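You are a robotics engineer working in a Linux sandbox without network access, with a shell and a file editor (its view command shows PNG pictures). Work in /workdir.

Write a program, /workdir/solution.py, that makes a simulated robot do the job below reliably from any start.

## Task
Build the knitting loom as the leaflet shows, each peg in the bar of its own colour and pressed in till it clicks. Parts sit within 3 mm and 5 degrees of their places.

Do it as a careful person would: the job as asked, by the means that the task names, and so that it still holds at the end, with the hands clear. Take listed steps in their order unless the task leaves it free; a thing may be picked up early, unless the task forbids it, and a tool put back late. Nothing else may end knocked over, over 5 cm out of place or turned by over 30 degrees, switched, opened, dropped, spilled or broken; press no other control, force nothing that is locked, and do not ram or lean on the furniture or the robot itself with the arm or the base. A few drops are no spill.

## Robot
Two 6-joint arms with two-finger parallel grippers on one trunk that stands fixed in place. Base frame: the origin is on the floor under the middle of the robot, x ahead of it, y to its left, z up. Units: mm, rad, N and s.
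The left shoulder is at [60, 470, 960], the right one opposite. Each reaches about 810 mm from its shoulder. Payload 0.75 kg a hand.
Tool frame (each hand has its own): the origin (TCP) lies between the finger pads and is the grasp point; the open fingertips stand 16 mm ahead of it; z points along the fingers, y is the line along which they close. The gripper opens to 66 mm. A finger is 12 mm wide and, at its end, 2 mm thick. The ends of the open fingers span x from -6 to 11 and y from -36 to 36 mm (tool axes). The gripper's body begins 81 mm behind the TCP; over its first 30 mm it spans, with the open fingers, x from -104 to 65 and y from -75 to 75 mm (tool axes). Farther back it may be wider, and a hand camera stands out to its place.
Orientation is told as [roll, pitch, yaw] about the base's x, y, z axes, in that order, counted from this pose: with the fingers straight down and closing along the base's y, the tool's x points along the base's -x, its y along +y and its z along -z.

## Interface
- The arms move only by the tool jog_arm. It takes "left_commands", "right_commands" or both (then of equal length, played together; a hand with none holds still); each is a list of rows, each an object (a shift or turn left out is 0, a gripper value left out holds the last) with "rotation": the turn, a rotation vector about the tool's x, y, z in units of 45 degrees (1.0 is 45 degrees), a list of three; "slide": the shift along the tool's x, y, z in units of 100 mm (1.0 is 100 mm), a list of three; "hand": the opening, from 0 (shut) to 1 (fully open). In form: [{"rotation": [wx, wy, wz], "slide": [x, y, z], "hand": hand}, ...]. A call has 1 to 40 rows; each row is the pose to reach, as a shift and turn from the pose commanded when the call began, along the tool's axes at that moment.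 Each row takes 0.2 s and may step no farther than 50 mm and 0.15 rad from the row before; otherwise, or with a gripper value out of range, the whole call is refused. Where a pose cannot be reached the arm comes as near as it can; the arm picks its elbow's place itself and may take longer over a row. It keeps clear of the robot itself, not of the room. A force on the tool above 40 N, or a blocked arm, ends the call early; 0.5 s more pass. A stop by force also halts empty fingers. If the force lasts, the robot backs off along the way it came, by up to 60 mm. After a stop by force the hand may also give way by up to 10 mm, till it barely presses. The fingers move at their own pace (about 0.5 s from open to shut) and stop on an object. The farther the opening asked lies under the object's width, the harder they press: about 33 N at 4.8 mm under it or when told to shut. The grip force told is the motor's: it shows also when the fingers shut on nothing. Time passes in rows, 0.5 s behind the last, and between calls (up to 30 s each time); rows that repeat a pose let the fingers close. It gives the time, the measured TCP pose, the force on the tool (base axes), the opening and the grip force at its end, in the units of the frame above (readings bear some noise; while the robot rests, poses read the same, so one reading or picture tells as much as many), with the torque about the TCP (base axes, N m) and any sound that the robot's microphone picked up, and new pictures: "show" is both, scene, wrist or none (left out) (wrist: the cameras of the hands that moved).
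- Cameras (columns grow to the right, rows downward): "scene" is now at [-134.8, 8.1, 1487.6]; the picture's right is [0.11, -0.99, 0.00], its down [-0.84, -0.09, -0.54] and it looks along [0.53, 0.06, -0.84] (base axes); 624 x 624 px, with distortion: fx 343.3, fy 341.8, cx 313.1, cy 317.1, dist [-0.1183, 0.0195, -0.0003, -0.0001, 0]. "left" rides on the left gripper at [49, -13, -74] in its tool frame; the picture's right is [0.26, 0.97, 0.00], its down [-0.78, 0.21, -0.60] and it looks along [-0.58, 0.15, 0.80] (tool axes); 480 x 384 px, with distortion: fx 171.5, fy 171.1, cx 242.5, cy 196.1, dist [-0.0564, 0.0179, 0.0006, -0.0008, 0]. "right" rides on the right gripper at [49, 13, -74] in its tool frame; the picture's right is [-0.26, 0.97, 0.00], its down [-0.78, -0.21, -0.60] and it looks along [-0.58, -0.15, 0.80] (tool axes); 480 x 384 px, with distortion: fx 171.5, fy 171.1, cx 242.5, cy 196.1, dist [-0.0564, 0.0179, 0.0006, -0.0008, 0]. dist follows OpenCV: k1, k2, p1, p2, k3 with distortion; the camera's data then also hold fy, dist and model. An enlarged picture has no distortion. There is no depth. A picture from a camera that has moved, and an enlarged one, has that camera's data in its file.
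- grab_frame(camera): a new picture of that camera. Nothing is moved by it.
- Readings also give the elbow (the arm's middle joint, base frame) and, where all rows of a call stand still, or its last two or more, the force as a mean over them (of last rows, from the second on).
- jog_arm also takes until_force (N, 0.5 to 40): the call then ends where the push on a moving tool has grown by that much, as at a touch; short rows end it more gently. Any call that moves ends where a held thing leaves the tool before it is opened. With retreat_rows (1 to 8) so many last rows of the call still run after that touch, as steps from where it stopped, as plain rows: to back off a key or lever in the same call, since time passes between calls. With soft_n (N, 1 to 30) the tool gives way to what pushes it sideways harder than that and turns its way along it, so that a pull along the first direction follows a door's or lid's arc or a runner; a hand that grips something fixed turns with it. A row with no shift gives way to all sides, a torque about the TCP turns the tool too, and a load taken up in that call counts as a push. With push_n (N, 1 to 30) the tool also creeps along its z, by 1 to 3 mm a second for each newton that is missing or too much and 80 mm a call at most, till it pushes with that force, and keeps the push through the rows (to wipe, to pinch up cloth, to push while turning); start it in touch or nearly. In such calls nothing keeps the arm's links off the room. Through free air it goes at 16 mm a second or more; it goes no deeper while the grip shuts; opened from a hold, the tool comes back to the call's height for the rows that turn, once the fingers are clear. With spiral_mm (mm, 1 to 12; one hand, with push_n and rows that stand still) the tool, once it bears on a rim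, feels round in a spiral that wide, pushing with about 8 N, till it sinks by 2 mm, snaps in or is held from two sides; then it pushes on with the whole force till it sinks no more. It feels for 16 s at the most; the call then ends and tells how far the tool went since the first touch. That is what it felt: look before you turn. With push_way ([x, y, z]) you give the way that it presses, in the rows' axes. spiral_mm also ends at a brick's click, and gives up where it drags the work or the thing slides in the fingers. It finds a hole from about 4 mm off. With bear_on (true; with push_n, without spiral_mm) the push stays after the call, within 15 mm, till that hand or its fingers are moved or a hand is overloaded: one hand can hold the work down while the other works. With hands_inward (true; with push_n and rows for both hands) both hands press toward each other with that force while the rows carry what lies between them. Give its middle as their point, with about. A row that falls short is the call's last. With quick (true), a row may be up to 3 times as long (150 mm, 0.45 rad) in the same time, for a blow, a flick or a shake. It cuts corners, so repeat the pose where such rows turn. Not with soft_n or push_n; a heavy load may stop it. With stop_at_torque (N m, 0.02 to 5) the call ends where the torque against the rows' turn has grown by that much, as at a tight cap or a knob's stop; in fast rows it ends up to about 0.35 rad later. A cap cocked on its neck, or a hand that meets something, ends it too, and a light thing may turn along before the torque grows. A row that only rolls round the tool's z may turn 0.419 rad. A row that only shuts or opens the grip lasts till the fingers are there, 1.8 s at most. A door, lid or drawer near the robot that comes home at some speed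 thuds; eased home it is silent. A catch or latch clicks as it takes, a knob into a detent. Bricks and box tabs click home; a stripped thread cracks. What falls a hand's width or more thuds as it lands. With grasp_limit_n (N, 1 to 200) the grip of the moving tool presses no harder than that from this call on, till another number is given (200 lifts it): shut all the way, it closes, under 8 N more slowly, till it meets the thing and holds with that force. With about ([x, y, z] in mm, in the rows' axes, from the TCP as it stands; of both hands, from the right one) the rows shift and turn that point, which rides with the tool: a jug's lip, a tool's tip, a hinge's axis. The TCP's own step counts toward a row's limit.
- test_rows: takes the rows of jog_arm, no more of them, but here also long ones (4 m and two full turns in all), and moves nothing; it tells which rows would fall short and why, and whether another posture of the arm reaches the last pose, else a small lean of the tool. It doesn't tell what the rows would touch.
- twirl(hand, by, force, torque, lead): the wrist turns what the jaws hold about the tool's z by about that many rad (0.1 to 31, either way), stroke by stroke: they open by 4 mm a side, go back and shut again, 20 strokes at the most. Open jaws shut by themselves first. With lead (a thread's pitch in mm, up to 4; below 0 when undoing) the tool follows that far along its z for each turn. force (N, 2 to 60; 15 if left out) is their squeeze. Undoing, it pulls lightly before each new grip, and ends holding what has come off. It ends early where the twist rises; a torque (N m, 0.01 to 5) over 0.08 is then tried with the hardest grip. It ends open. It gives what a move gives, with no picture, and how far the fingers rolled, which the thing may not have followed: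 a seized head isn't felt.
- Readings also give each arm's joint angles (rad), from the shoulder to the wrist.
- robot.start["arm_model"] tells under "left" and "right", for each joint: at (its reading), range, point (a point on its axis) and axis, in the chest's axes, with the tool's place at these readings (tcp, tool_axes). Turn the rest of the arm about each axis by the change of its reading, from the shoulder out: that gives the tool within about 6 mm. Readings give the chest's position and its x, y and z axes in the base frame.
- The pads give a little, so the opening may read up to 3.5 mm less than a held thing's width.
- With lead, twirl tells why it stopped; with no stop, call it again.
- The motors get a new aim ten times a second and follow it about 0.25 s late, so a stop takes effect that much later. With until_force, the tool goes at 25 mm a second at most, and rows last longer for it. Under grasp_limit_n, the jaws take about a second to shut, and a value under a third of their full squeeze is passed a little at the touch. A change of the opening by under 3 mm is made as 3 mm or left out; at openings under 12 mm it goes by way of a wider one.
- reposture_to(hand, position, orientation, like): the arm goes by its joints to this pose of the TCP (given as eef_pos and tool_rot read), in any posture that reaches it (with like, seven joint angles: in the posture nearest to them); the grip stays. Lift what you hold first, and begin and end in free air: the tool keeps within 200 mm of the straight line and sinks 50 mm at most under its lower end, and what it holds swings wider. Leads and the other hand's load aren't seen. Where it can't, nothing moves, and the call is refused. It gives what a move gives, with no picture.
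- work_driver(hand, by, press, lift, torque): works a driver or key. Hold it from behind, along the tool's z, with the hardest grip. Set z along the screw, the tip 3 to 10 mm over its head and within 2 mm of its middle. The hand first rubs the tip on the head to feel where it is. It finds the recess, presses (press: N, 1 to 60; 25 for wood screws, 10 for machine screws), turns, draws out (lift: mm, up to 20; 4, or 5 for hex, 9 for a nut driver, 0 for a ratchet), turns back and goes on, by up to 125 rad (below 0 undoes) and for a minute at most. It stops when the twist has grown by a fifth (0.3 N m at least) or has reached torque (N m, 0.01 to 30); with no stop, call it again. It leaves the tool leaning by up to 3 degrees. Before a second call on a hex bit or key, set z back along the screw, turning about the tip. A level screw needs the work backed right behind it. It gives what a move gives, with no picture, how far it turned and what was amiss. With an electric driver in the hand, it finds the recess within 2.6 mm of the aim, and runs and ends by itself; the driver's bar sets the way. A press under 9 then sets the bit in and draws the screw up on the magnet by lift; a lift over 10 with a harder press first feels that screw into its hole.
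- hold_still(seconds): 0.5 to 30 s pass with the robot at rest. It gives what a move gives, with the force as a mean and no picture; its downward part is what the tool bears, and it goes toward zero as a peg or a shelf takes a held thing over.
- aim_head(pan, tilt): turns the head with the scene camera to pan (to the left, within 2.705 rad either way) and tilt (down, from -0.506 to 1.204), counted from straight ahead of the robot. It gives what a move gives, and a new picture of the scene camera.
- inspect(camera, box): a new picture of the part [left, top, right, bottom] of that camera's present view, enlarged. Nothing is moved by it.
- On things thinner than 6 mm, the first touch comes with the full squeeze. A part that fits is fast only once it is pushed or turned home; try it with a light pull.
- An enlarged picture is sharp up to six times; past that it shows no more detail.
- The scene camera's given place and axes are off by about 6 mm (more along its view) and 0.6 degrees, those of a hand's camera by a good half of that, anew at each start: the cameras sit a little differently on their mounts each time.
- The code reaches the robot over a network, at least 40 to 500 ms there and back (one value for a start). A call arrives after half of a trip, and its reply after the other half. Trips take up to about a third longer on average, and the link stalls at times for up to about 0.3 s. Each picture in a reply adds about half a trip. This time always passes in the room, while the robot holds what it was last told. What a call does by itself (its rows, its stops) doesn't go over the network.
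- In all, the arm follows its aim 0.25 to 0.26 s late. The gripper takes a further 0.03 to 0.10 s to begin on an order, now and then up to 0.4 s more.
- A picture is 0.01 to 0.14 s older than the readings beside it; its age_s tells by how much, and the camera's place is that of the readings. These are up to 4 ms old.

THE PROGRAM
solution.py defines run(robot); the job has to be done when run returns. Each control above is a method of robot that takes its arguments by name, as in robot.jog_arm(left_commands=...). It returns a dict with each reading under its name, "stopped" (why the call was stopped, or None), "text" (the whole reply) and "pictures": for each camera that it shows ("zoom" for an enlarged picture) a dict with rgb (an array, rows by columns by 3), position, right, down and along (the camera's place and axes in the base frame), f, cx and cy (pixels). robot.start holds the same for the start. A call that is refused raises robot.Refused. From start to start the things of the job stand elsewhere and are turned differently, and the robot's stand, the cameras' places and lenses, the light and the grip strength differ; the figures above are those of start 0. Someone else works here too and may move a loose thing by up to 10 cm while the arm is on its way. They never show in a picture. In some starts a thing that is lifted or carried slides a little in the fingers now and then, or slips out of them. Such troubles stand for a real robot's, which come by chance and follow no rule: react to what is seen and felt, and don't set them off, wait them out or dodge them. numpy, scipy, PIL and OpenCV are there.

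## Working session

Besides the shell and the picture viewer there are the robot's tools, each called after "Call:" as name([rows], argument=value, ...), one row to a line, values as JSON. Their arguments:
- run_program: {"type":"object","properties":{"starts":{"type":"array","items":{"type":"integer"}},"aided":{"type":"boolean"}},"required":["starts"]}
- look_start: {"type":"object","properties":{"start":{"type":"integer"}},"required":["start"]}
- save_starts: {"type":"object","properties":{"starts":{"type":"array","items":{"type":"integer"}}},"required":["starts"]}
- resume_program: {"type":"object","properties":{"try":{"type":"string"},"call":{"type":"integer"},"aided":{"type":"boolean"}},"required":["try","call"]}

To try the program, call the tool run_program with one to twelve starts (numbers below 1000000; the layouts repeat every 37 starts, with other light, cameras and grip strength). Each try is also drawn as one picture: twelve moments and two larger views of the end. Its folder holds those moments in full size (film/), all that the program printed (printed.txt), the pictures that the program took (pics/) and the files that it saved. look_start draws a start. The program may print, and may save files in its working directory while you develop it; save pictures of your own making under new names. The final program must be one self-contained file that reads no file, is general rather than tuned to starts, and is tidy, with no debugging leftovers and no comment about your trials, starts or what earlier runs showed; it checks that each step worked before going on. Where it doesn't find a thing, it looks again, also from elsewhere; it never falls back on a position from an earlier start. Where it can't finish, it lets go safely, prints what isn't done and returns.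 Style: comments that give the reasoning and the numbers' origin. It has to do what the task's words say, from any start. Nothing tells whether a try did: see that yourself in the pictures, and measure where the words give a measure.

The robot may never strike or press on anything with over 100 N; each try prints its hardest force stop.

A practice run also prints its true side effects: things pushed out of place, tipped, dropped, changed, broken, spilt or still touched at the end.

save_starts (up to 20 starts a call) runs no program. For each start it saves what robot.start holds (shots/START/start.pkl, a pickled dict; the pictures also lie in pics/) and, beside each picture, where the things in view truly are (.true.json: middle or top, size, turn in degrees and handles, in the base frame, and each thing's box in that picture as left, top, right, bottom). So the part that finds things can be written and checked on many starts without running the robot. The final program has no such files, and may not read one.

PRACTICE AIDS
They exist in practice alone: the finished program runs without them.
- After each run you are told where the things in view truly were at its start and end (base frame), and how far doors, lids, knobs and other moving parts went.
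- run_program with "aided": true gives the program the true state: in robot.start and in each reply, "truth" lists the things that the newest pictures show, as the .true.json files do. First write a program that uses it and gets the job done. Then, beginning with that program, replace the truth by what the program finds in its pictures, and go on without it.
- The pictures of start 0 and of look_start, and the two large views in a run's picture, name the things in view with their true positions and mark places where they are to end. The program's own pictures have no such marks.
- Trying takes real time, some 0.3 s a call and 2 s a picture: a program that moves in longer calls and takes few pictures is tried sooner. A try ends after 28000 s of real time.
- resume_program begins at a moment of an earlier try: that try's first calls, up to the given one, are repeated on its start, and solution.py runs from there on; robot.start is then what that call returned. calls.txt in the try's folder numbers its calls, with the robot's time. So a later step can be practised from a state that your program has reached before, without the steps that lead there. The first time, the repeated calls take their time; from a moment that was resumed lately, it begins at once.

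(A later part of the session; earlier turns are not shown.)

```bash
cd /workdir && cat src/d_hand.py
```

```text
# ---------------------------------------------------------------- one arm

FULL_OPENING = 66.0
JOINTS = [0, 1, 3, 4, 5, 6]         # the arm is told as seven joints; the third is fixed
STIFFNESS = np.array([60.0, 260.0, 380.0, 11.0, 180.0, 10.0])    # N m / rad, from pressing
WRIST = (0.0, 0.0, -200.0)          # the wrist's middle in the tool's frame
UPPER_ARM, FOREARM = 306.0, 300.0
STRETCH = 592.0                     # shoulder to wrist, at the most; the elbow is straight at 606


class Trouble(Exception):
    """A step did not go as it should."""


class Arm:
    """The arm's kinematics, from the model that the robot gives."""

    def __init__(self, start, side):
        model = start["arm_model"][side]
        chest = from_axes(start["chest axes"], start["chest position"])
        self.zero = np.array(model["at"])[JOINTS]
        self.points = apply(chest, np.array(model["point"])[JOINTS])
        self.axes = unit(np.array(model["axis"])[JOINTS]) @ chest[:3, :3].T
        self.tool = chest @ from_axes(model["tool_axes"], model["tcp"])
        self.shoulder = self.points[1]

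    def forward(self, angles):
        """The tool's pose and its Jacobian."""
        T, points, axes = np.eye(4), [], []
        for point, axis, angle in zip(self.points, self.axes, angles - self.zero):
            points.append(apply(T, point))
            axes.append(T[:3, :3] @ axis)
            R = turn(axis * angle)
            T = T @ pose(R, point - R @ point)
        T = T @ self.tool
        return T, np.c_[np.cross(axes, T[:3, 3] - points), axes].T

    def solve(self, T, angles):
        """Joint angles for a pose, near the given ones."""
        scale = np.repeat([1.0, 200.0], 3)
        for _ in range(40):
            reached, J = self.forward(angles)
            miss, J = difference(T, reached) * scale, J * scale[:, None]
            if np.linalg.norm(miss) < 0.01:
                break
            step = np.linalg.solve(J.T @ J + 0.5 * np.eye(6), J.T @ miss)
            angles = angles + step * min(1, 0.3 / abs(step).max())
        return angles

    def strain(self, T):
        """How awkward a pose is. With the elbow or the wrist nearly straight, small errors
        swing the joints widely; the tool's roll ends half a turn from straight ahead."""
        line = apply(T, WRIST) - self.shoulder
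        span, out = np.linalg.norm(line), unit(line * (1, 1, 0))
        if span > STRETCH or abs(self.roll(T)) > 2.0:
            return np.inf
        upper = np.arcsin(line[2] / span) + np.arccos(
            (UPPER_ARM ** 2 + span ** 2 - FOREARM ** 2) / (2 * UPPER_ARM * span))
        elbow = self.shoulder + UPPER_ARM * (out * np.cos(upper) + UP * np.sin(upper))
        bend = np.arccos(T[:3, 2] @ unit(apply(T, WRIST) - elbow))
        # On the left, the upper arm reaches over the leaflet: it is 265 mm high, and with
        # its near corner 240 mm from the shoulder the arm clears it by 10 mm at 0.3 rad.
        too_low = max(0.3 - upper, 0) * (elbow[1] > 280)
        return (max(span - 515, 0) / 35) ** 2 + (max(0.45 - bend, 0) / 0.15) ** 2 + (too_low / 0.012) ** 2

    def roll(self, T):
        """The tool's heading, counted from the arm's own."""
        return wrap(heading(np.cross(T[:3, 1], UP)) - heading(T[:3, 3] - self.shoulder))

    def drawn_in(self, T):
        """The pose, shifted towards the shoulder as far as is needed to reach it."""
        line = apply(T, WRIST) - self.shoulder
        excess = np.hypot(*line[:2]) - np.sqrt(STRETCH ** 2 - line[2] ** 2)
        return shift(-max(excess, 0) * unit(line * (1, 1, 0))) @ T


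class Hand:
    """Keeps three poses of the tool apart: the command, the reading and the true one."""

    def __init__(self, robot, side):
        self.robot, self.side, self.arm = robot, side, Arm(robot.start, side)
        self.note(robot.start)
        self.command, self.order = self.reading.copy(), FULL_OPENING
        self.error = np.zeros(6)    # from the reading to the true pose, found in pictures
        self.lag = np.r_[-7 * UP, 0, 0, 0]      # from the reading to the command, after coming down
        self.wide = View(robot.start["pictures"][side])
        self.told_camera = inverse(self.reading) @ self.wide.T
        self.camera, self.gain = self.told_camera.copy(), np.ones(3)
        self.slack = 0.04           # the shoulder's lag going down less that going up
        self.held, self.grip = None, None       # a part, and its pose in the tool's frame

    @property
    def pose(self):
        return nudged(self.reading, self.error)

    def note(self, reply):
        roll, pitch, yaw = reply[self.side + "_tool_rot"]
        self.reading = pose(turn([0, 0, yaw]) @ turn([0, pitch, 0]) @ turn([roll, 0, 0])
                            @ FINGERS_DOWN, reply[self.side + "_eef_pos"])
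        self.angles = np.array(reply[self.side + "_joint angles"])[JOINTS]
        self.force = np.array(reply[self.side + "_contact_force"])
        self.opening = reply[self.side + "_width"]

    def fingers(self):
        return Part(FingerShape(self.opening), self.pose)

    def look(self, points=None):
        """A picture of the hand's camera; with points, enlarged to just hold them."""
        if points is None:
            reply, name = self.robot.grab_frame(camera=self.side), self.side
        else:
            self.wide.T = self.pose @ self.camera
            box = box_around(self.wide, points)
            reply, name = self.robot.inspect(camera=self.side, box=box), "zoom"
        view = View(reply["pictures"][name], self.gain)
        self.reading = view.T @ inverse(self.told_camera)   # steadier than the pose told
        view.T = self.pose @ self.camera
        return view

    def find_fingers(self):
        """The camera sits some mm off its told place; the fingertips show by how much."""
        view, fingers = self.look(), self.fingers()
        fit(view, [fingers], [Freedom([fingers], [5, 5, 5, 0, 0, 0])], (16, 12, 8, 4, 3, 2))
        if fingers.support < 0.75:
            return False
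        self.camera, self.gain = inverse(fingers.T) @ view.T, self.gain * white_balance(view)
        return True

    def send(self, commands, opening=None, speed=30.0, may_stop=False):
        """Plays straight lines through the commands, speed mm a row; gives what was heard."""
        self.order = self.order if opening is None else opening
        poses, last, heard = [], self.command, ""
        for command in commands:
            change = difference(command, last)
            count = int(max(np.linalg.norm(change[:3]) / speed, np.linalg.norm(change[3:]) / 0.12)) + 1
            poses += [nudged(last, change * (i + 1) / count) for i in range(count)]
            last = command
        for first in range(0, len(poses), 40):
            rows, back = [], inverse(self.command)
            for T in poses[first:first + 40]:
                rows.append({"slide": ((back @ T)[:3, 3] / 100).tolist(),
                             "rotation": (turn_vector(back @ T).round(7) / (np.pi / 4)).tolist(),
                             "hand": self.order / FULL_OPENING})
            reply = self.robot.jog_arm(**{self.side + "_commands": rows})
            self.note(reply)
            heard += str(reply.get("heard", ""))
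            self.command = self.reading.copy() if reply["stopped"] else T
            if reply["stopped"] and not may_stop:
                raise Trouble(reply["stopped"])
            if reply["stopped"]:
                break
        return heard

    def set_opening(self, opening):
        self.send([self.command] * 4, opening)

    def command_for(self, T):
        return nudged(nudged(T, -self.error), self.lag)

    def strain(self, T):
        return self.arm.strain(self.command_for(T))

    def with_joints(self, command, *change):
        """The command with the aims of its first joints changed."""
        change = np.pad(change, (0, 6 - len(change)))
        return self.arm.forward(self.arm.solve(command, self.angles) + change)[0]

    def shoulder_lag(self):
        return (self.arm.solve(self.command, self.angles) - self.arm.solve(self.reading, self.angles))[1]

    def travel(self, *poses, opening=None):
        """Through free air. The aim lies higher by the shoulder's slack, so that the hand
        never sags under these poses, and a wide turn goes by way of straight ahead."""
        commands, last = [], self.command
        for T in poses:
            command = self.command_for(T)
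            reach = (command[:3, 3] - self.arm.shoulder) * (1, 1, 0)
            command = self.arm.drawn_in(shift(self.slack * np.linalg.norm(reach) * UP) @ command)
            if abs(self.arm.roll(command) - self.arm.roll(last)) > 2.0:
                middle = (command[:3, 3] + last[:3, 3]) / 2
                commands.append(self.arm.drawn_in(
                    pose(tool_turn(heading(middle - self.arm.shoulder), 0.2), middle)))
            commands.append(command)
            last = command
        self.send(commands, opening)

    def come_down_to(self, T, straight=0.0):
        """Friction leaves each joint trailing its aim. Backing each of the big ones off by
        more than its slack first (some 45 mm up and 8 aside) makes that lag repeat to about
        0.4 mm. The first and last straight mm of the way are plumb."""
        command = self.command_for(T)
        top = shift(straight * UP) @ command
        away = apply(self.with_joints(top, 0.014, -self.slack - 0.02, -0.035), WRIST) - apply(top, WRIST)
        way = [shift(share * away) @ top for share in (1, 1, 1, 0.7, 0.45, 0.25, 0.12, 0.04, 0)]
        if straight:
            way += [shift(z * UP) @ command for z in np.linspace(straight, 0, int(straight // 4) + 2)[1:]]
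        if self.pose[2, 3] < T[2, 3] + straight / 2:
            way.insert(0, shift(straight * UP) @ self.with_joints(self.command, 0, -self.slack))
        self.send(way, speed=25.0)

    def learn_lag(self, share):
        """After a picture: the pose told with it differs by 1 or 2 mm from that of a move."""
        self.lag += share * (difference(self.command, self.reading) - self.lag)

    def lower(self, distance, aside=(0, 0)):
        return self.send([shift(*aside, -distance) @ self.command], speed=3.0)

    def rise(self, height):
        """Straight up. The shoulder's slack is taken up first: while it sticks, the wrist
        alone would follow and drag the fingers several mm sideways."""
        going_down, taut = self.shoulder_lag(), self.with_joints(self.command, 0, -self.slack)
        self.send([taut] + [shift(z * UP) @ taut for z in (3, 7, 12, 18) if z < height]
                  + [self.arm.drawn_in(shift(height * UP) @ taut)], speed=20.0)
        self.slack += np.clip(going_down - self.shoulder_lag() - self.slack, -0.01, 0.01) / 2

    def press(self, command, force, point):
        """Presses straight down at point: each joint's aim is set ahead by its share of the
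        load. Merely aiming lower would push outward just as hard."""
        load = np.r_[-force * UP, np.cross(point - self.pose[:3, 3], -force * UP)]
        loaded = self.with_joints(command, *(load @ self.arm.forward(self.angles)[1] / 1000 / STIFFNESS))
        return self.send([loaded] * 3, speed=4.0, may_stop=True)


def box_around(view, points, margin=8):
    """A box of the picture's own shape around these points, enlarging six times at most."""
    pixels = np.clip(view.project(np.array(points)), 0, view.size)
    low, high = pixels.min(0) - margin, pixels.max(0) + margin
    size = view.size * np.clip(((high - low) / view.size).max(), 1 / 6, 1)
    corner = np.clip((low + high - size) / 2, 0, view.size - size)
    return np.r_[corner, corner + size].round().astype(int).tolist()


def about_pads(R):
    """A turn about the fingertips' pads, in the tool's frame."""
    return pose(R, PAD - R @ PAD)
```

```bash
cd /workdir && cat src/e_bench.py
```

```text
# ---------------------------------------------------------------- what lies where

# Search reaches in pixels, and the spread of the camera's pose (mm, rad), by how much is known.
FIRST_LOOK = (36, 26, 18, 12, 8, 4, 2), 15.0, 0.06
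AFTER_TRAVEL = (20, 12, 8, 4, 2), 5.0, 0.025
CLOSE_LOOK = (12, 7, 4, 2), 1.5, 0.006
WORK_PLACE = (460, 70), 290         # middle and radius of what the two arms reach of the table


class Head:
    """The scene camera, aimed at the work place."""
    held = None

    def __init__(self, robot):
        self.robot, self.error = robot, np.zeros(6)
        self.reading = shift(450, 50, TABLE)    # its errors are reckoned about this point

    @property
    def pose(self):
        return nudged(self.reading, self.error)

    def aim(self, pan):
        self.wide = View(self.robot.aim_head(pan=pan, tilt=0.9)["pictures"]["scene"])
        self.gain = white_balance(self.wide)

    def look(self, points):
        reply = self.robot.inspect(camera="scene", box=box_around(self.wide, points))
        view = View(reply["pictures"]["zoom"], self.gain)
        view.T = self.pose @ inverse(self.reading) @ view.T
        return view


class Bench:
    """The parts as last seen, kept up to date from every picture."""

    def __init__(self):
        self.bars, self.rack, self.pegs, self.hands = {}, None, [], []
        self.table = None

    @property
    def parts(self):
        return [part for part in (*self.bars.values(), self.rack, *self.pegs) if part]

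    def standing(self):
        return [part for part in self.parts if all(part is not hand.held for hand in self.hands)]

    def group(self, root):
        return [root] + [part for part in self.standing() if part.root is root and part is not root]

    def match(self, eye, view, focus, look):
        """Fits the camera and the parts to a picture. Nothing is changed unless all parts in
        focus are found; other things that don't fit keep their places."""
        reaches, distance, angle = look
        world, standing, spread = Part(None, np.eye(4)), self.standing(), np.repeat([distance, angle], 3)
        if not isinstance(eye, Head):
            # Far things are seen too coarsely to tell where the hand is.
            near = {part.root for part in standing
                    if part in focus or np.hypot(*(part.middle - eye.pose[:3, 3])[:2]) < 100}
            standing = [part for part in standing if part.root in near]
            spread *= 1.0 if any(part in focus for part in standing) else 0.05
        freedoms = [Freedom([world] + standing, spread, shift(eye.pose[:3, 3]))]
        roots = [part for part in standing if not part.host]
        for root in roots:
            freedoms.append(Freedom(self.group(root), [2, 2, 0, 0, 0, 0.025], shift(root.middle)))
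        for part in standing:
            if part in self.pegs and part in focus:
                freedoms.append(Freedom([part], [0.4, 0.4, 1.5, 0.02, 0.02, 0]))
            elif part in self.bars.values() and (part.host or part.root is part and any(
                    bar.host is part for bar in self.bars.values())):
                play = [0.4, 0.4, 0, 0, 0, 0.006]       # of a bar in its notches
                freedoms.append(Freedom([part] + [p for p in self.pegs if p.host is part], play))
        parts, screens = list(standing), [] if isinstance(eye, Head) else [eye.fingers()]
        if eye.held:
            # Between the pads a part can slide and swivel, but hardly move across them.
            eye.held.T = eye.pose @ eye.grip
            parts.append(eye.held)
            give = np.array([1, 0.3, 1, 0.015, 0.04, 0.015]) * distance ** 0.5
            freedoms.append(Freedom([eye.held], give, eye.pose @ shift(PAD)))
        before = {part: part.T for part in parts}
        fit(view, parts, freedoms, reaches, screens)
        back = inverse(world.T)
        found = all(part.shows for part in focus)
        for part in parts:
            part.T = back @ part.T if found else before[part]
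        if not found:
            return False
        for root in roots:
            members = self.group(root)
            if sum(part.seen for part in members if part.support > GOOD) < 25:
                for part in members:
                    part.T = before[part]
        eye.error, view.T = difference(back @ eye.pose, eye.reading), back @ view.T
        if eye.held:
            eye.grip = inverse(eye.pose) @ eye.held.T
        return True

    def seek(self, view, root, centre, radius, screens=()):
        """Searches the picture for a thing that is not where it was, and moves it there."""
        members, back = self.group(root), inverse(root.T)
        if root is self.rack:
            slots = [(back @ peg.T)[:2, 3] for peg in members[1:]]
            layers = [([WOOD, *NAMES], TABLE + RACK_HEIGHT, rectangle(RACK_LENGTH, RACK_WIDTH), 8)]
            layers += [(list(NAMES), TABLE + 48, discs(slots, 6), 4)] if slots else []
        else:
            layers = [([bar.colour], TABLE + 10, rectangle(BAR_LENGTH, BAR_WIDTH, back @ bar.T), 8)
                      for bar in members if bar not in self.pegs]
        size = BAR_LENGTH if len(members) == 1 and root is not self.rack else 240
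        offsets, best = [back @ part.T for part in members], (GOOD, [part.T for part in members], False)
        for T in search(view, layers, size, centre, radius, heading(root.T[:3, 0])):
            for part, offset in zip(members, offsets):
                part.T = T @ offset
            fit(view, members, [Freedom(members, [8, 8, 3, 0.03, 0.03, 0.1])], (12, 8, 4, 2), screens)
            if root.seen >= 60 and root.support > best[0]:
                level = flat(*root.T[:2, 3], heading(root.T[:3, 0]))
                best = root.support, [level @ offset for offset in offsets], True
        for part, T in zip(members, best[1]):
            part.T = T
        return best[2]

    def seek_held(self, hand, view, grips):
        """Tries these poses of the held part in the fingers, and keeps the one that fits."""
        part, best = hand.held, (0.0, hand.grip)
        for grip in grips:
            part.T = hand.pose @ grip
            give = Freedom([part], [4, 1, 4, 0.08, 0.15, 0.08], hand.pose @ shift(PAD))
            fit(view, [part], [give], FIRST_LOOK[0][1:], [hand.fingers()])
            if part.shows and part.support > best[0]:
                best = part.support, inverse(hand.pose) @ part.T
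            if best[0] > 0.85:
                break
        hand.grip = best[1]
        part.T = hand.pose @ hand.grip

    def observe(self, hand, focus, close=None, look=AFTER_TRAVEL):
        """Finds the parts in focus, and the one in the hand, in the hand's camera: in an
        enlarged picture about the points close, after a wide one where that is needed."""
        focus = list(focus) + ([hand.held] if hand.held else [])
        if close is not None and self.match(hand, hand.look(close), focus, CLOSE_LOOK):
            return
        view = hand.look()
        if not (self.match(hand, view, focus, look) or self.match(hand, view, focus, FIRST_LOOK)):
            missing = {part.root for part in focus if not part.shows}
            for root in missing - {hand.held}:
                self.seek(view, root, root.middle, 140, [hand.fingers()])
            if hand.held in missing:
                self.seek_held(hand, view, [about_pads(turn([0, swivel, 0])) @ hand.grip
                                            for swivel in (0, -0.25, 0.25, -0.5, 0.5)])
            if not self.match(hand, view, focus, AFTER_TRAVEL):
                raise Trouble("cannot make out the " + " and the ".join(
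                    part.name for part in focus if not part.shows))
        if close is not None:
            self.match(hand, hand.look(close), focus, CLOSE_LOOK)

    def discover(self, view):
        """The first finding of the bars, the rack and the colours of its pegs."""
        self.bars = {colour: Part(bar_shape(colour), flat(0, 0, 0)) for colour in NAMES}
        self.rack = Part(rack_shape(), flat(0, 0, 0))
        self.pegs = [Part(PegShape(), self.rack.T @ slot, self.rack) for slot in SLOTS]
        if not all(self.seek(view, part, *WORK_PLACE) for part in self.parts if not part.host):
            return False
        head = np.array([[(x, y, z) for x in (-3, 0, 3) for y in (-3, 0, 3) for z in (36, 42, 47)]])
        for peg in self.pegs:
            labels = view.labels_at(view.project(apply(peg.T, head)))
            peg.colour = max(NAMES, key=lambda colour: (labels == colour).sum())
        return [sum(peg.colour == colour for peg in self.pegs) for colour in NAMES] == [4, 4, 2, 2]

    def map_table(self, view):
        """How far each spot of the table is from its edge, the leaflet or another toy. Bare
        table has the table's colour and no sharp edges, but for the parts and their shadows."""
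        x, y = np.meshgrid(np.arange(150, 800, 4.0), np.arange(-250, 450, 4.0), indexing="ij")
        spots, smooth = np.dstack([x, y, 0 * x + TABLE]), cv2.GaussianBlur(view.image, (0, 0), 1.2)
        slope = cv2.dilate(np.hypot(*np.gradient(smooth.mean(2))), np.ones((5, 5)))
        red, green, blue, slope = cv2.split(cv2.remap(
            np.dstack([smooth, slope]), view.project(spots).astype(np.float32), None, cv2.INTER_LINEAR))
        covered = np.any([hidden_by(part, view.T[:3, 3], spots.reshape(-1, 3)) for part in self.parts], 0)
        from_parts = 4 * cv2.distanceTransform(np.uint8(~covered).reshape(x.shape), cv2.DIST_L2, 5)
        plain = (np.maximum(abs(red - green), abs(blue - 0.87 * green)) < 0.12 * green) & (green > 50)
        bare = np.uint8((plain | (from_parts < 13)) & ((slope < 5) | (from_parts < 28)))
        patches = cv2.connectedComponents(bare, connectivity=4)[1]
        bare = np.pad(np.uint8(patches == np.bincount(patches[bare > 0]).argmax()), 1)
        _, specks, sizes, _ = cv2.connectedComponentsWithStats(1 - bare)
        bare |= sizes[specks, cv2.CC_STAT_AREA] < 25
        inside, outside = (cv2.distanceTransform(mask, cv2.DIST_L2, 5) for mask in (bare, 1 - bare))
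        self.table = 4 * (inside - outside)[1:-1, 1:-1]

    def room_on_table(self, points):
        cell = np.clip((points[..., :2] - (150, -250)) // 4, 0, np.array(self.table.shape) - 1).astype(int)
        return self.table[cell[..., 0], cell[..., 1]]

    def room(self, points, ignore=()):
        """The least distance of the points from the table, the parts and the leaflet, which
        rises 1.5 mm for each mm behind the left border of the bare table."""
        height, left = points[:, 2] - TABLE, (points[:, 0] > 290) & (points[:, 1] > 100)
        behind = np.maximum(-self.room_on_table(points), 0) * left
        least = (height - 1.5 * behind - 8 * (behind > 0)).min()
        for part in self.standing():
            near = np.linalg.norm(points - part.middle, axis=1) < part.shape.radius + 10
            if part not in ignore and near.any():
                least = min(least, part.distance(points[near]).min())
        return least

    def height_over(self, start, end, width):
        """The top of whatever stands within width of the straight way from start to end."""
        way = np.linspace(start, end, 20) * (1, 1, 0)
        tops = [part.middle[2] + part.shape.centre[2] + 2 for part in self.standing()
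                if part.distance(way + UP * part.middle[2]).min() < width]
        return max(tops, default=TABLE)
```

```bash
cd /workdir && cat src/f_plan.py
```

```text
# ---------------------------------------------------------------- planning
# The leaflet, seen from above: teal and pink lie 90 mm apart, and with teal on the left
# (+y), yellow crosses them at the near end and purple at the far one.

HALF = SPAN / 2
PLACES = {TEAL: shift(0, HALF, 0), PINK: shift(0, -HALF, 0),
          YELLOW: pose(turn(UP * np.pi / 2), (-HALF, 0, 0)),
          PURPLE: pose(turn(UP * np.pi / 2), (HALF, 0, 0))}
# Its panels 4 to 6, as (the peg's colour, the bar on top there, x, y).
PEG_PANELS = (
    [(colour, bar, x, y) for colour, y in ((PINK, -HALF), (TEAL, HALF))
     for bar, x in ((YELLOW, -HALF), (PURPLE, HALF))],
    [(colour, colour, x, y) for colour, y in ((PINK, -HALF), (TEAL, HALF)) for x in HOLES[1:3]],
    [(colour, colour, x, y) for colour, x in ((PURPLE, HALF), (YELLOW, -HALF)) for y in HOLES[1:3]])
HALF_TURN = pose(turn(UP * np.pi))
NOTCHES = np.array([(-HALF, 0, BAR_HEIGHT / 2), (HALF, 0, BAR_HEIGHT / 2)])
BAR_OPENING = 32.0                          # 6 mm beside a bar
PEG_OPENING, PEG_RELEASE = 21.0, 17.5       # 4 and 2 mm beside a peg's head
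FINGERS_AT_BAR = FingerShape(BAR_OPENING).surface()
FINGERS_AT_PEG = FingerShape(PEG_OPENING).surface()
FINGERS_AT_HOLE = np.vstack([FingerShape(opening).surface() for opening in (8.6, PEG_RELEASE)])
FINGERS_WIDE = FingerShape(FULL_OPENING).surface()
# What a bar takes up of the table, with the open fingers at its middle.
FOOTPRINT = np.array([(x, y, 9) for x in np.linspace(-66, 66, 9) for y in (-10, 10)]
                     + [(x, y, 9) for x in (-8, 8) for y in (-22, 22)], float)


def crowding(room):
    """Cost of passing this close to something; the hand arrives within about 1.5 mm."""
    return (max(4.0 - room, 0) / 1.2) ** 2


def beyond(poses, hand, radius, scale):
    """Cost of lying farther than radius from the hand's shoulder."""
    reach = np.linalg.norm(poses[:, :2, 3] - hand.arm.shoulder[:2], axis=1)
    return (np.maximum(reach - radius, 0) / scale) ** 2


def spots(bench, footprint, yaws):
    """Poses on a grid at which the footprint lies well on the bare table and clear of the
    rack, with its points for each."""
    poses = np.array([flat(x, y, yaw) for x in range(280, 640, 12) for y in range(-80, 320, 12)
                      for yaw in yaws])
    points = np.einsum("nij,kj->nki", poses[:, :3, :3], footprint) + poses[:, None, :3, 3]
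    fine = (bench.room_on_table(points).min(1) > 18) & (bench.rack.distance(points).min(1) > 22)
    # The leaflet rises on the left; the gripper's body clears it where the bars lie.
    fine &= poses[:, 1, 3] < max(bar.middle[1] for bar in bench.bars.values()) + 35
    if not fine.any():
        raise Trouble("no free place on the table")
    return poses[fine], points[fine]


def choose_site(bench):
    """Where to build: near the shoulder of the arm that reaches the rack, and square to it,
    as the fingers then pass between the pegs. Bars that lie there must be moved first."""
    footprint = np.vstack([apply(place, FOOTPRINT) for place in PLACES.values()])
    poses, points = spots(bench, footprint, np.arange(-4, 5) * 0.15)
    hand = min(bench.hands, key=lambda hand: max(
        np.linalg.norm(peg.middle - hand.arm.shoulder) for peg in bench.pegs))
    askew = heading(poses[:, :3, 0].T) - heading((poses[:, :3, 3] - hand.arm.shoulder).T)
    cost = beyond(poses, hand, 540, 45) + beyond(poses, bench.hands[0], 500, 30)
    cost += (wrap(askew, np.pi / 2) / 0.4) ** 2
    cost += (np.maximum(40 - bench.room_on_table(points).min(1), 0) / 25) ** 2
    for i, colour in enumerate(PLACES):
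        if i:
            cost += bench.bars[colour].distance(points[:, :i * len(FOOTPRINT)]).min(1) < 12
    return poses[cost.argmin()]


def bar_landing(bench, hand, bar, grasp, place):
    """A bar is the same from both ends: (cost, the half turn or none) for laying it down."""
    def cost(flip):
        turned = wrap(heading((place @ flip)[:3, 0]) - heading(bar.T[:3, 0]))
        room = bench.room(apply(place @ flip @ grasp, FINGERS_AT_BAR), [bar])
        return hand.strain(place @ flip @ grasp) + (turned / 1.2) ** 2 + crowding(room + 1)
    return min(((cost(flip), flip) for flip in (np.eye(4), HALF_TURN)), key=lambda option: option[0])


def choose_aside(bench, hand, site):
    """A free place for the held bar: close by, off the site and easy to reach again."""
    bar = hand.held
    poses, points = spots(bench, FOOTPRINT, heading(bar.T[:3, 0]) + np.arange(-3, 4) * 0.45)
    others = [other for other in bench.bars.values() if other is not bar]
    others += [Part(bar.shape, site @ place) for place in PLACES.values()]
    room = np.min([other.distance(points).min(1) for other in others], 0)
    cost = (np.maximum(22 - room, 0) / 4) ** 2 + np.linalg.norm(poses[:, :3, 3] - bar.middle, axis=1) / 100
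    cost += abs(wrap(heading(poses[:, :3, 0].T) - heading(bar.T[:3, 0]))) + beyond(poses, hand, 530, 25)
    likely = cost.argsort()[:80]
    return poses[min(likely, key=lambda i: cost[i] + bar_landing(
        bench, hand, bar, inverse(hand.grip), poses[i])[0])]


def bar_grasp(yaw, pitch, roll, along, fingers):
    """The tool in a bar's frame, the fingers astride it and their tips 4 mm above the table."""
    R = turn(UP * yaw) @ turn([roll, 0, 0]) @ tool_turn(0, pitch)
    T = pose(R, (along, 0, 0) - R @ (PAD + (6 * pitch, 0, 0)))
    return shift((4 - apply(T, fingers)[:, 2].min()) * UP) @ T


def choose_bar_grasp(bench, bar, place):
    """(hand, grasp, is it square). From straight above where the arm reaches, else leaning
    along the bar. A bar that is too far for that is pinched askew, which turns it towards
    the arm; such a grip serves only to fetch it nearer."""
    best = np.inf, None, None, None
    for skew, roll, pitch, along, hand, way in product(
            (0, -0.3, 0.3, -0.55, 0.55, -0.8, 0.8), (0, -0.1, 0.1), (0, 0.15, 0.3, 0.45, 0.58, 0.7),
            (0, -12, 12, -25, 25), bench.hands, (0, np.pi)):
        square = not (skew or roll or abs(along) > 12 or pitch > 0.5)
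        cost = (pitch / 0.3) ** 2 + (skew / 0.45) ** 2 + (roll / 0.1) ** 2 + (along / 20) ** 2
        cost += 0 if square else 5
        if cost < best[0]:
            fingers = FINGERS_AT_BAR if square else FINGERS_WIDE
            grasp = bar_grasp(way + skew, pitch, roll, along, fingers)
            cost += hand.strain(bar.T @ grasp)
        if cost < best[0]:
            cost += crowding(bench.room(apply(bar.T @ grasp, fingers)) + 1)
            if square and place is not None:
                cost += bar_landing(bench, hand, bar, grasp, place)[0]
        if cost < best[0]:
            best = cost, hand, grasp, square
    if best[1] is None:
        raise Trouble(f"the {bar.name} is out of reach")
    return best[1:]


def peg_grasp(at, yaw, tilt):
    """The tool at a peg that stands with its tip at this point. The pads take the shaft
    just under the head, and the tilt lets the camera see the pin."""
    R = tool_turn(yaw, tilt)
    return pose(R, at + 35.5 * UP - R @ (4.0, 0.0, 6.0))


def choose_yaw(bench, hand, tool_at, at, peg, fingers):
    """(cost, yaw) for the pose tool_at(yaw) at a peg's place: room for the fingers, a free
    view of the place, and as nearly in the arm's own plane as that allows."""
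    best, ahead = (np.inf, None), heading(at - hand.arm.shoulder)
    near = [other for other in bench.pegs if other is not peg and np.linalg.norm(other.T[:3, 3] - at) < 80]
    for off in sorted(np.arange(-10, 11) * 0.09, key=abs):
        T = tool_at(ahead + off)
        cost = (off / 0.45) ** 2 + hand.strain(T)
        if cost < best[0]:
            eye, points = (T @ hand.camera)[:3, 3], at + np.outer((15, 20, 25), UP)
            cost += 0.3 * sum(hidden_by(other, eye, points).sum() for other in near)
            cost += crowding(bench.room(apply(T, fingers), [peg]))
            best = min(best, (cost, ahead + off))
    return best


def choose_peg(bench, colour, hole, busy):
    """(hand, peg, (yaw, tilt)) for filling a hole. The tilt taken at the rack stays at the
    hole, and the hand that is at work is preferred."""
    best = np.inf, None, None, None
    for hand, tilt in product(bench.hands, (0.55, 0.45, 0.65, 0.35, 0.72)):
        there = ((tilt - 0.52) / 0.15) ** 2 + 1.5 * (hand is not busy)
        if there < best[0]:
            there += choose_yaw(bench, hand, lambda yaw: peg_grasp(hole, yaw, tilt), hole, None,
                                FINGERS_AT_HOLE)[0]
        for peg in bench.pegs:
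            if peg.colour == colour and peg.host is bench.rack and there < best[0]:
                at = peg.T[:3, 3]
                cost, yaw = choose_yaw(bench, hand, lambda yaw: peg_grasp(at, yaw, tilt), at, peg,
                                       FINGERS_AT_PEG)
                if there + cost < best[0]:
                    best = there + cost, hand, peg, (yaw, tilt)
    if best[1] is None:
        raise Trouble(f"no {NAMES[colour]} peg within reach")
    return best[1:]
```

```bash
cd /workdir && cat src/g_build.py; cat hooks.py dbg.py build.sh sl.sh resume.sh
```

```text
# ---------------------------------------------------------------- the job

def around(point, reach, low, high):
    """Corners of a box for an enlarged picture."""
    return point + np.array(list(product((-reach, reach), (-reach, reach), (low, high))))


class Moved(Trouble):
    """A thing was found in another place than planned for."""


class Builder:
    def __init__(self, robot):
        self.bench, self.head = Bench(), Head(robot)
        self.hands = self.bench.hands = [Hand(robot, side) for side in ("left", "right")]
        self.site, self.busy = None, None
        self.joined, self.clicked = [], {}      # the bars' colours; the pegs by their holes

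    def holder(self):
        return next((hand for hand in self.hands if hand.held), None)

    # ------------------------------------------------------------ moving

    def park(self, hand):
        """High and to the side: out of the head camera's view and of the other arm's way."""
        rest = pose(FINGERS_DOWN, (230, np.sign(hand.arm.shoulder[1]) * 330, 1130))
        if np.linalg.norm(hand.pose[:3, 3] - rest[:3, 3]) > 60:
            hand.travel(shift(max(900 - hand.pose[2, 3], 0) * UP) @ hand.pose, rest)

    def calibrate(self, hand):
        """The black fingertips show only against something light, so several places are tried."""
        side = np.sign(hand.arm.shoulder[1])
        for x, y, yaw in ((230, 330, 0), (330, 180, -0.5), (400, 120, 0), (330, 150, -1.0)):
            hand.travel(pose(tool_turn(side * yaw, 0), (x, side * y, 1130)), opening=FULL_OPENING)
            if hand.find_fingers():
                return self.park(hand)
        raise Trouble("cannot see the fingertips")

    def move_over(self, hand, goal, focus, opening=None):
        """To 45 mm above the goal, low but clear of all that stands on the way, and looks."""
        if self.busy not in (hand, None):
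            self.park(self.busy)
        self.busy = hand
        start, end = hand.pose, shift(45 * UP) @ goal
        hanging = 45 if hand.held in self.bench.pegs else 25
        safe = self.bench.height_over(start[:3, 3], end[:3, 3], 90) + hanging + 12
        hand.travel(*[shift(max(safe - T[2, 3], 0) * UP) @ T for T in (start, end)], opening=opening)
        hand.come_down_to(end)
        self.bench.observe(hand, focus)
        hand.learn_lag(1.0)

    def miss(self, hand, goal):
        """(sideways, height, angle) by which the hand, or what it holds, is off its goal."""
        points = [PAD]
        if hand.held:
            points = apply(hand.grip, [(0, 0, 0)] if hand.held in self.bench.pegs else NOTCHES)
        off = apply(hand.pose, points) - apply(goal, points)
        return (np.hypot(*off.T[:2]).max(), off[:, 2].max(),
                np.linalg.norm(difference(hand.pose, goal)[3:]))

    def settle(self, hand, goal, height, tolerance, look, straight=0.0):
        """Comes down to a height over goal() and looks, till the hand stands plumb over it."""
        for attempt in range(8):
            hand.come_down_to(shift(height * UP) @ goal(), straight)
            look()
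            hand.learn_lag(0.5)
            sideways, above, angle = self.miss(hand, goal())
            allowed = tolerance * (1 + 0.12 * attempt)
            if sideways < allowed and abs(above - height) < 2 + allowed and angle < 0.03 + allowed / 100:
                return above
        raise Trouble("the hand does not settle")

    def still_there(self, part, before):
        """A grasp that was chosen for another place is void."""
        change = difference(part.T, before)
        if np.linalg.norm(change[:3]) > 15 or abs(change[5]) > 0.2 and part not in self.bench.pegs:
            raise Moved()

    def take(self, hand, part, least, most):
        hand.set_opening(0)
        if not least < hand.opening < most:
            raise Trouble(f"no grip on the {part.name}")
        hand.held, hand.grip, part.host = part, inverse(hand.pose) @ part.T, None

    def let_go(self, hand, opening, T, host=None):
        hand.set_opening(opening)
        hand.held.T, hand.held.host, hand.held = T, host, None

    # ------------------------------------------------------------ looking round

    def survey(self):
        for hand in self.hands:
            self.park(hand)
        for pan in (0.1, -0.1, 0.3):
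            self.head.aim(pan)
            view = self.head.look([(x, y, TABLE) for x in (230, 720) for y in (-170, 330)])
            if self.bench.discover(view) and self.bench.match(self.head, view, [], AFTER_TRAVEL):
                self.bench.map_table(view)
                return
        raise Trouble("cannot find the parts")

    # ------------------------------------------------------------ the bars

    def place_of(self, colour):
        """Teal sets where the loom is. The cross bars go where the notches really are."""
        bars = self.bench.bars
        self.follow_teal()
        if colour in (TEAL, PINK):
            return self.site @ PLACES[colour]
        ends = [min(apply(bars[under].T, NOTCHES),
                    key=lambda notch: np.linalg.norm(notch - (self.site @ PLACES[colour])[:3, 3]))
                for under in (PINK, TEAL)]
        return flat(*np.mean(ends, 0)[:2], heading(ends[1] - ends[0]))

    def off_place(self, colour):
        """Lengthwise counts half: that only skews the square, within the notches' play."""
        here = apply(inverse(self.place_of(colour)) @ self.bench.bars[colour].T, NOTCHES)
        return min(np.linalg.norm((ends - NOTCHES) * (0.5, 1, 1), axis=1).max() for ends in (here, here[::-1]))

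    def follow_teal(self):
        if self.joined:
            teal = self.bench.bars[TEAL].T
            teal = teal if teal[:3, 0] @ self.site[:3, 0] > 0 else teal @ HALF_TURN
            self.site = teal @ inverse(PLACES[TEAL])

    def pick_bar(self, bar, place):
        """Gives the hand, and whether its grip is square enough for laying the bar exactly."""
        hand, grasp, square = choose_bar_grasp(self.bench, bar, place)
        planned = bar.T

        def look():
            self.bench.observe(hand, [bar], look=CLOSE_LOOK)
            self.still_there(bar, planned)
        self.move_over(hand, bar.T @ grasp, [bar], BAR_OPENING if square else FULL_OPENING)
        self.still_there(bar, planned)
        hand.lower(self.settle(hand, lambda: bar.T @ grasp, 22, 2.0, look))
        look()
        self.take(hand, bar, 15, 34)
        hand.rise(35)
        # The pads centre the bar and turn it square to themselves, or part of the way.
        across = hand.grip[:3, 1] * np.sign(hand.grip[1, 1])
        askew = unit(np.cross(across, (0, 1, 0))) * np.arccos(min(across[1], 1))
        grips = [about_pads(turn(askew * share)) @ hand.grip for share in (1, 0.7, 0.4, 0)]
        self.bench.seek_held(hand, hand.look(), grips)
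        return hand, square

    def lay_bar(self, hand, place, guides, tolerance):
        """Lays the held bar at place(), which is reckoned from the guides."""
        bar = hand.held
        flip = bar_landing(self.bench, hand, bar, inverse(hand.grip), place())[1]
        goal = lambda: place() @ flip @ inverse(hand.grip)
        # The fingers hide all but the guide that lies under the camera.
        eye = (goal() @ hand.camera)[:3, 3]
        focus = sorted(guides, key=lambda guide: np.linalg.norm(guide.middle - eye))[:1]
        look = lambda: self.bench.observe(hand, focus, look=CLOSE_LOOK)
        self.move_over(hand, goal(), focus)
        crossing = len(guides) > 1
        for _ in range(5):
            # Crossing bars may clash at their corners below 18 mm; the notches engage at 9.
            above = self.settle(hand, goal, 22 if crossing else 5, tolerance, look, 6 * crossing)
            if crossing:
                hand.lower(above - 12, (goal() - hand.pose)[:2, 3])
                look()
                sideways, above, _ = self.miss(hand, goal())
                if sideways > 1.2 or above > 15:
                    hand.rise(20)
                    continue
            hand.lower(above + 1.5)
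            look()
            sideways, above, _ = self.miss(hand, goal())
            if crossing and above > 1.5:
                seat = hand.command
                hand.press(seat, 6, bar.middle)
                hand.send([seat] * 2)
                look()
                sideways, above, _ = self.miss(hand, goal())
            if not guides or above < 2.5 and (crossing or sideways < 1.4 * tolerance):
                self.let_go(hand, BAR_OPENING, flat(*bar.T[:2, 3], heading(bar.T[:3, 0])))
                hand.rise(60)
                self.bench.observe(hand, focus + [bar])
                return
            hand.rise(15)
        raise Trouble(f"the {bar.name} does not go into its place")

    def add_bar(self, colour):
        """One move towards having this bar in its place; notes it as joined once it is."""
        bars, hand, square = self.bench.bars, self.holder(), True
        bar, guides = bars[colour], [bars[guide] for guide in self.joined[:2]]
        if not hand and self.off_place(colour) < (1.3 if guides else 6.0):
            bar.host = guides[0] if guides else None
            self.joined.append(colour)
            return
        footprint = apply(self.place_of(colour), FOOTPRINT)
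        in_the_way = [other for other in bars.values() if other is not bar
                      and other.colour not in self.joined and other.distance(footprint).min() < 12]
        if not hand:
            hand, square = (self.pick_bar(in_the_way[0], None) if in_the_way
                            else self.pick_bar(bar, self.place_of(colour)))
        if hand.held is bar and square and not in_the_way:
            self.lay_bar(hand, lambda: self.place_of(colour), guides, 0.7 if guides else 2.0)
        else:
            aside = choose_aside(self.bench, hand, self.site)
            self.lay_bar(hand, lambda: aside, [], 3.0)

    # ------------------------------------------------------------ the pegs

    def seat(self, hole):
        """Where the tip of a peg is when it is home in this hole."""
        self.follow_teal()
        tips = apply(self.bench.bars[hole[1]].T, [(x, 0, BAR_HEIGHT - PIN) for x in HOLES])
        return tips[np.linalg.norm(tips - apply(self.site, (*hole[2:], 0)), axis=1).argmin()]

    def pick_peg(self, hole):
        hand, peg, (yaw, tilt) = choose_peg(self.bench, hole[0], self.seat(hole), self.busy)
        goal = lambda: peg_grasp(peg.T[:3, 3], yaw, tilt)
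        planned = peg.T

        def look():
            self.bench.observe(hand, [peg], around(peg.T[:3, 3], 30, 14, 55))
            self.still_there(peg, planned)
        self.move_over(hand, goal(), [peg, self.bench.rack], PEG_OPENING)
        self.still_there(peg, planned)
        hand.lower(self.settle(hand, goal, 26, 1.2, look))
        look()
        self.take(hand, peg, 6, 13)
        hand.grip[1, 3] -= apply(hand.grip, 35 * UP)[1]
        hand.rise(50)
        self.bench.observe(hand, [], around(apply(hand.pose @ hand.grip, (0, 0, 0)), 15, 0, 50))
        return hand

    def set_peg(self, hand, hole):
        peg, bar = hand.held, self.bench.bars[hole[1]]

        def tool_at(yaw):
            """The tool when the peg, as it now sits in the fingers, stands in its hole."""
            axis = hand.grip[:3, 2]
            R = tool_turn(yaw, np.arctan2(-axis[0], -axis[2]))
            R = turn(np.cross(R @ axis, UP)) @ R
            return pose(R, self.seat(hole) - R @ hand.grip[:3, 3])
        yaw = choose_yaw(self.bench, hand, tool_at, self.seat(hole), peg, FINGERS_AT_HOLE)[1]
        goal = lambda: tool_at(yaw)
        close = lambda: around(self.seat(hole), 28, 5, 50)
        look = lambda: self.bench.observe(hand, [bar], close())
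        self.move_over(hand, shift(PIN * UP) @ goal(), [bar])
        self.settle(hand, goal, PIN + 18, 4.0, look)
        for _ in range(5):
            above = self.settle(hand, goal, PIN + 4, 0.65, look, 12)
            seat = shift(-above * UP) @ hand.command
            heard = hand.lower(above - 5)
            self.bench.match(hand, hand.look(close()), [bar], CLOSE_LOOK)
            if self.miss(hand, goal())[1] < PIN - 2:
                break
            hand.rise(15)
        else:
            raise Trouble(f"the {peg.name} does not find its hole")
        for force in (16, 23, 30):
            if "snap" not in heard:
                heard += hand.press(seat, force, self.seat(hole))
        hand.send([seat] * 3, speed=10.0)
        self.let_go(hand, PEG_RELEASE, shift(self.seat(hole)), bar)
        hand.rise(45)
        if "snap" in heard:
            self.clicked[hole] = peg
        else:
            raise Trouble("no click")

    def step(self):
        """Does the next thing that the leaflet asks for; False when nothing is left."""
        for colour in PLACES:
            if colour not in self.joined:
                self.add_bar(colour)
                return True
        for panel in PEG_PANELS:
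            holes = [hole for hole in panel if hole not in self.clicked]
            if holes:
                # The far ones first, so that no peg stands between the camera and a hole.
                hole = max(holes, key=lambda hole: np.linalg.norm(self.seat(hole) - self.hands[1].arm.shoulder))
                self.set_peg(self.holder() or self.pick_peg(hole), hole)
                return True
        return False

    def build(self):
        for hand in self.hands:
            self.calibrate(hand)
        self.survey()
        self.site = choose_site(self.bench)
        self.work()

    def work(self):
        for _ in range(40):
            try:
                if not self.step():
                    break
            except Moved:
                pass
        for hand in self.hands:
            self.park(hand)


def run(robot):
    Builder(robot).build()

N=[0]; SPY=[None]; _match=Bench.match
def match(self,eye,view,focus,look):
    P=self.parts; pre=dict(parts=[(p.name,p.colour,p.T,P.index(p.host) if p.host else -1) for p in P],focus=[P.index(p) for p in focus],look=look,held=[P.index(h.held) if h.held else -1 for h in self.hands],T=view.T,side=getattr(eye,'side',None),
        eye={k:copy.copy(getattr(eye,k)) for k in('reading','error','camera','opening','grip') if hasattr(eye,k)})
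    [setattr(p,'seen',0) for p in self.parts]; ok=_match(self,eye,view,focus,look); N[0]+=1
    parts=self.standing()+([eye.held] if eye.held else []); tag={FIRST_LOOK:'FIRST',AFTER_TRAVEL:'wide',CLOSE_LOOK:'close'}.get(look,'other')
    odd=[p for p in self.standing() if p not in self.pegs and p.seen>=60 and p.support<GOOD and p not in focus]
    f=lambda ps:' '.join('%s %d:%.2f'%(p.name.replace(' ','')[:7]+p.name[-3:-2],p.seen,p.support) for p in ps)
    L(f' v{N[0]:03d} c{SPY[0].n}',getattr(eye,'side','head')[0],tag,'z' if view.focal[0]>200 else 'w','OK' if ok else 'NO',(eye.error*S6).round(1),f(focus),('ODD '+f(odd)) if odd and ok else '',
      ('grip %s %s'%(eye.grip[:3,3].round(1),(eye.grip[:3,2]*57.3).round(0))) if eye.held else '')
    cv2.imwrite(f'v{N[0]:03d}.jpg',overlay(view,parts,[eye.fingers()] if hasattr(eye,'side') else [],1.5 if hasattr(eye,'side') else 1,f'{N[0]} {tag} {ok}'),[1,80])
    pickle.dump(dict(pre=pre,ok=ok,call=SPY[0].n,T=view.T,gain=eye.gain,parts=[(p.name,p.colour,p.T,p in focus,p is eye.held) for p in parts],pose=eye.pose,opening=getattr(eye,'opening',0)),open('states.pkl','ab'))
    return ok
Bench.match=match
def logged(cls,name,show=lambda a,r:''):
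    fn=getattr(cls,name) if cls else globals()[name]
    def w(*a,**k):
        if cls is Builder and name!='miss': L(f'{name} c{SPY[0].n} t{SPY[0].clock:.0f}',*[x.name if isinstance(x,Part) else x.side if isinstance(x,Hand) else x for x in a[1:] if isinstance(x,(Part,Hand,tuple))])
        t=time.time(); r=fn(*a,**k); s=show(a,r)
        if s: L('     ',name,s,'(%.1fs)'%(time.time()-t) if time.time()-t>.3 else '')
        return r
    if cls: setattr(cls,name,w)
    else: globals()[name]=w
P3=lambda T:'%.1f %.1f %.1f'%(T[0,3],T[1,3],np.degrees(heading(T[:3,0])))
for n in('survey','pick_bar','lay_bar','pick_peg','set_peg','recover','resurvey','press_home','rescue_peg','final_check'):
    if hasattr(Builder,n): logged(Builder,n)
logged(Builder,'miss',lambda a,r:'%.2f h%.1f a%.1f'%(r[0],r[1],r[2]*57.3)+' F%s w%.1f lag%s'%(a[1].force.round(0),a[1].opening,a[1].lag[:3].round(1)))
logged(Bench,'seek',lambda a,r:f'{a[2].name} {r} {P3(a[2].T)} {a[2].seen}:{a[2].support:.2f}')
logged(Bench,'seek_held',lambda a,r:f'{a[1].held.seen}:{a[1].held.support:.2f} {a[1].grip[:3,3]} x{a[1].grip[:3,0]*57.3} z{a[1].grip[:3,2]*57.3} w{a[1].opening}')
logged(Hand,'find_fingers',lambda a,r:f'{r} {(a[0].camera-a[0].told_camera)[:3,3]} gain {a[0].gain}')
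logged(Hand,'press',lambda a,r:f'{a[2]} {r} F{a[0].force}')
logged(None,'choose_site',lambda a,r:P3(r)); logged(None,'choose_aside',lambda a,r:P3(r))
logged(None,'choose_bar_grasp',lambda a,r:f'{r[0].side} {r[1][:3,3]} z{r[1][:3,2]} y{r[1][:3,1]} {r[2]} strain {r[0].strain(a[1].T@r[1]):.1f}')
logged(None,'choose_peg',lambda a,r:f'{r[0].side} {r[1].T[:2,3]} yaw {r[2][0]:.2f} off {r[2][0]-heading(r[1].T[:3,3]-r[0].arm.shoulder):.2f} tilt {r[2][1]}')
import io,base64,zlib,copy
class Pk(pickle.Pickler):
    def persistent_id(s,o):
        if isinstance(o,Spy): return 'spy'
        if isinstance(o,type) and o.__name__ in globals() and globals()[o.__name__] is o and o.__module__==Builder.__module__: return o.__name__
        if isinstance(o,np.ndarray) and o.size>150000: return 'big'
class Upk(pickle.Unpickler):
    def persistent_load(s,k): return SPY[0] if k=='spy' else None if k=='big' else globals()[k]
_step=Builder.step
def step(self):
    f=io.BytesIO(); Pk(f,2).dump(self); os.makedirs('st',exist_ok=True); open('st/%d.z'%SPY[0].n,'wb').write(zlib.compress(f.getvalue())); return _step(self)
Builder.step=step
_run=run
def run(robot):
    import traceback
    SPY[0]=Spy(robot); t=time.time()
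    try:
        if 'RESUME' in globals():
            SPY[0].n=RESUME[0]; b=Upk(io.BytesIO(zlib.decompress(base64.b64decode(RESUME[1])))).load(); b.work()
        else: _run(SPY[0])
    except Exception: L(traceback.format_exc()); print(traceback.format_exc().strip().split('\n')[-1][-120:])
    L('END calls',SPY[0].n,'clock',SPY[0].clock,'real %.0f'%(time.time()-t))
import json,glob,os,pickle,time
np.set_printoptions(suppress=True,precision=2,linewidth=170)
def overlay(view,parts,screens=(),sc=1.5,text=''):
    im=cv2.resize(np.clip(view.image,0,255).astype(np.uint8)[:,:,::-1],None,fx=sc,fy=sc,interpolation=cv2.INTER_CUBIC).copy()
    index,local,pixel,normal,found=find_edges(view,parts,screens,2)
    if len(index):
        T=np.array([p.T for p in parts])[index]; uv=view.project(np.einsum('nij,nj->ni',T[:,:3,:3],local)+T[:,:3,3]); r=dot(uv-pixel,normal)
        for p,e,f in zip(uv,r,found):
            x,y=np.round((p+.5)*sc-.5).astype(int); im[y:y+1+(sc>1.2),x:x+1+(sc>1.2)]=(255,0,0) if f and abs(e)<1 else (0,0,255)
    cv2.putText(im,text,(3,14),0,.45,(0,0,0),3); cv2.putText(im,text,(3,14),0,.45,(255,255,255),1)
    return im
def loadpic(f):
    d=json.load(open(f[:-4]+'.json')); d['rgb']=cv2.imread(f)[:,:,::-1].copy(); return d
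def L(*a): print(*a,file=open('log.txt','a'))
S6=np.repeat([1,180/np.pi],3)
class Spy:
    def __init__(s,robot): s._r=robot; s.start=robot.start; s.Refused=robot.Refused; s.n=0; s.seen=set(); s.clock=0; s.truth=None
    def __getattr__(s,name):
        def call(**k):
            s.n+=1; r=getattr(s._r,name)(**k); s.clock=r.get('clock',s.clock); s.truth=r.get('truth',s.truth)
            for l in r['text'].split('\n'):
                if l and not l.startswith(('left','right','chest','clock','head pan','stops so','taken')) and 'it has an f' not in l:
                    key=(name,l[:14])
                    if name in('inspect','grab_frame','aim_head') and key in s.seen: continue
                    s.seen.add(key); L('   TEXT',s.n,name,l[:230])
            new=set(r)-s.seen; s.seen|=new
            new=[k for k in new if not k.startswith(('left','right','taken')) and 'it has an f' not in k]
            if new and s.n>1: L('   KEYS',{k:str(r[k])[:80] for k in new})
            return r
        return call
# usage: build.sh [dev files...]  -> solution.py
cd /workdir; cat src/[a-z]_*.py "$@" > solution.py; cat src/[a-z]_*.py > prog.py
# short log: sl.sh run [from-regex]
cut -c1-${W:-170} /workdir/runs/$1*/log.txt | sed -n "/${2:-.}/,\$p" | grep -v '^  File\|^    [a-z~ ]*[(~^]'
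# resume.sh RUN CALL : builds solution.py that goes on from the state saved at that call
cd /workdir; f=$(ls runs/$1*/st/$2.z); echo "RESUME=($2,'$(base64 -w0 $f)')" > /tmp/res.py; sh build.sh dbg.py hooks.py /tmp/res.py
```

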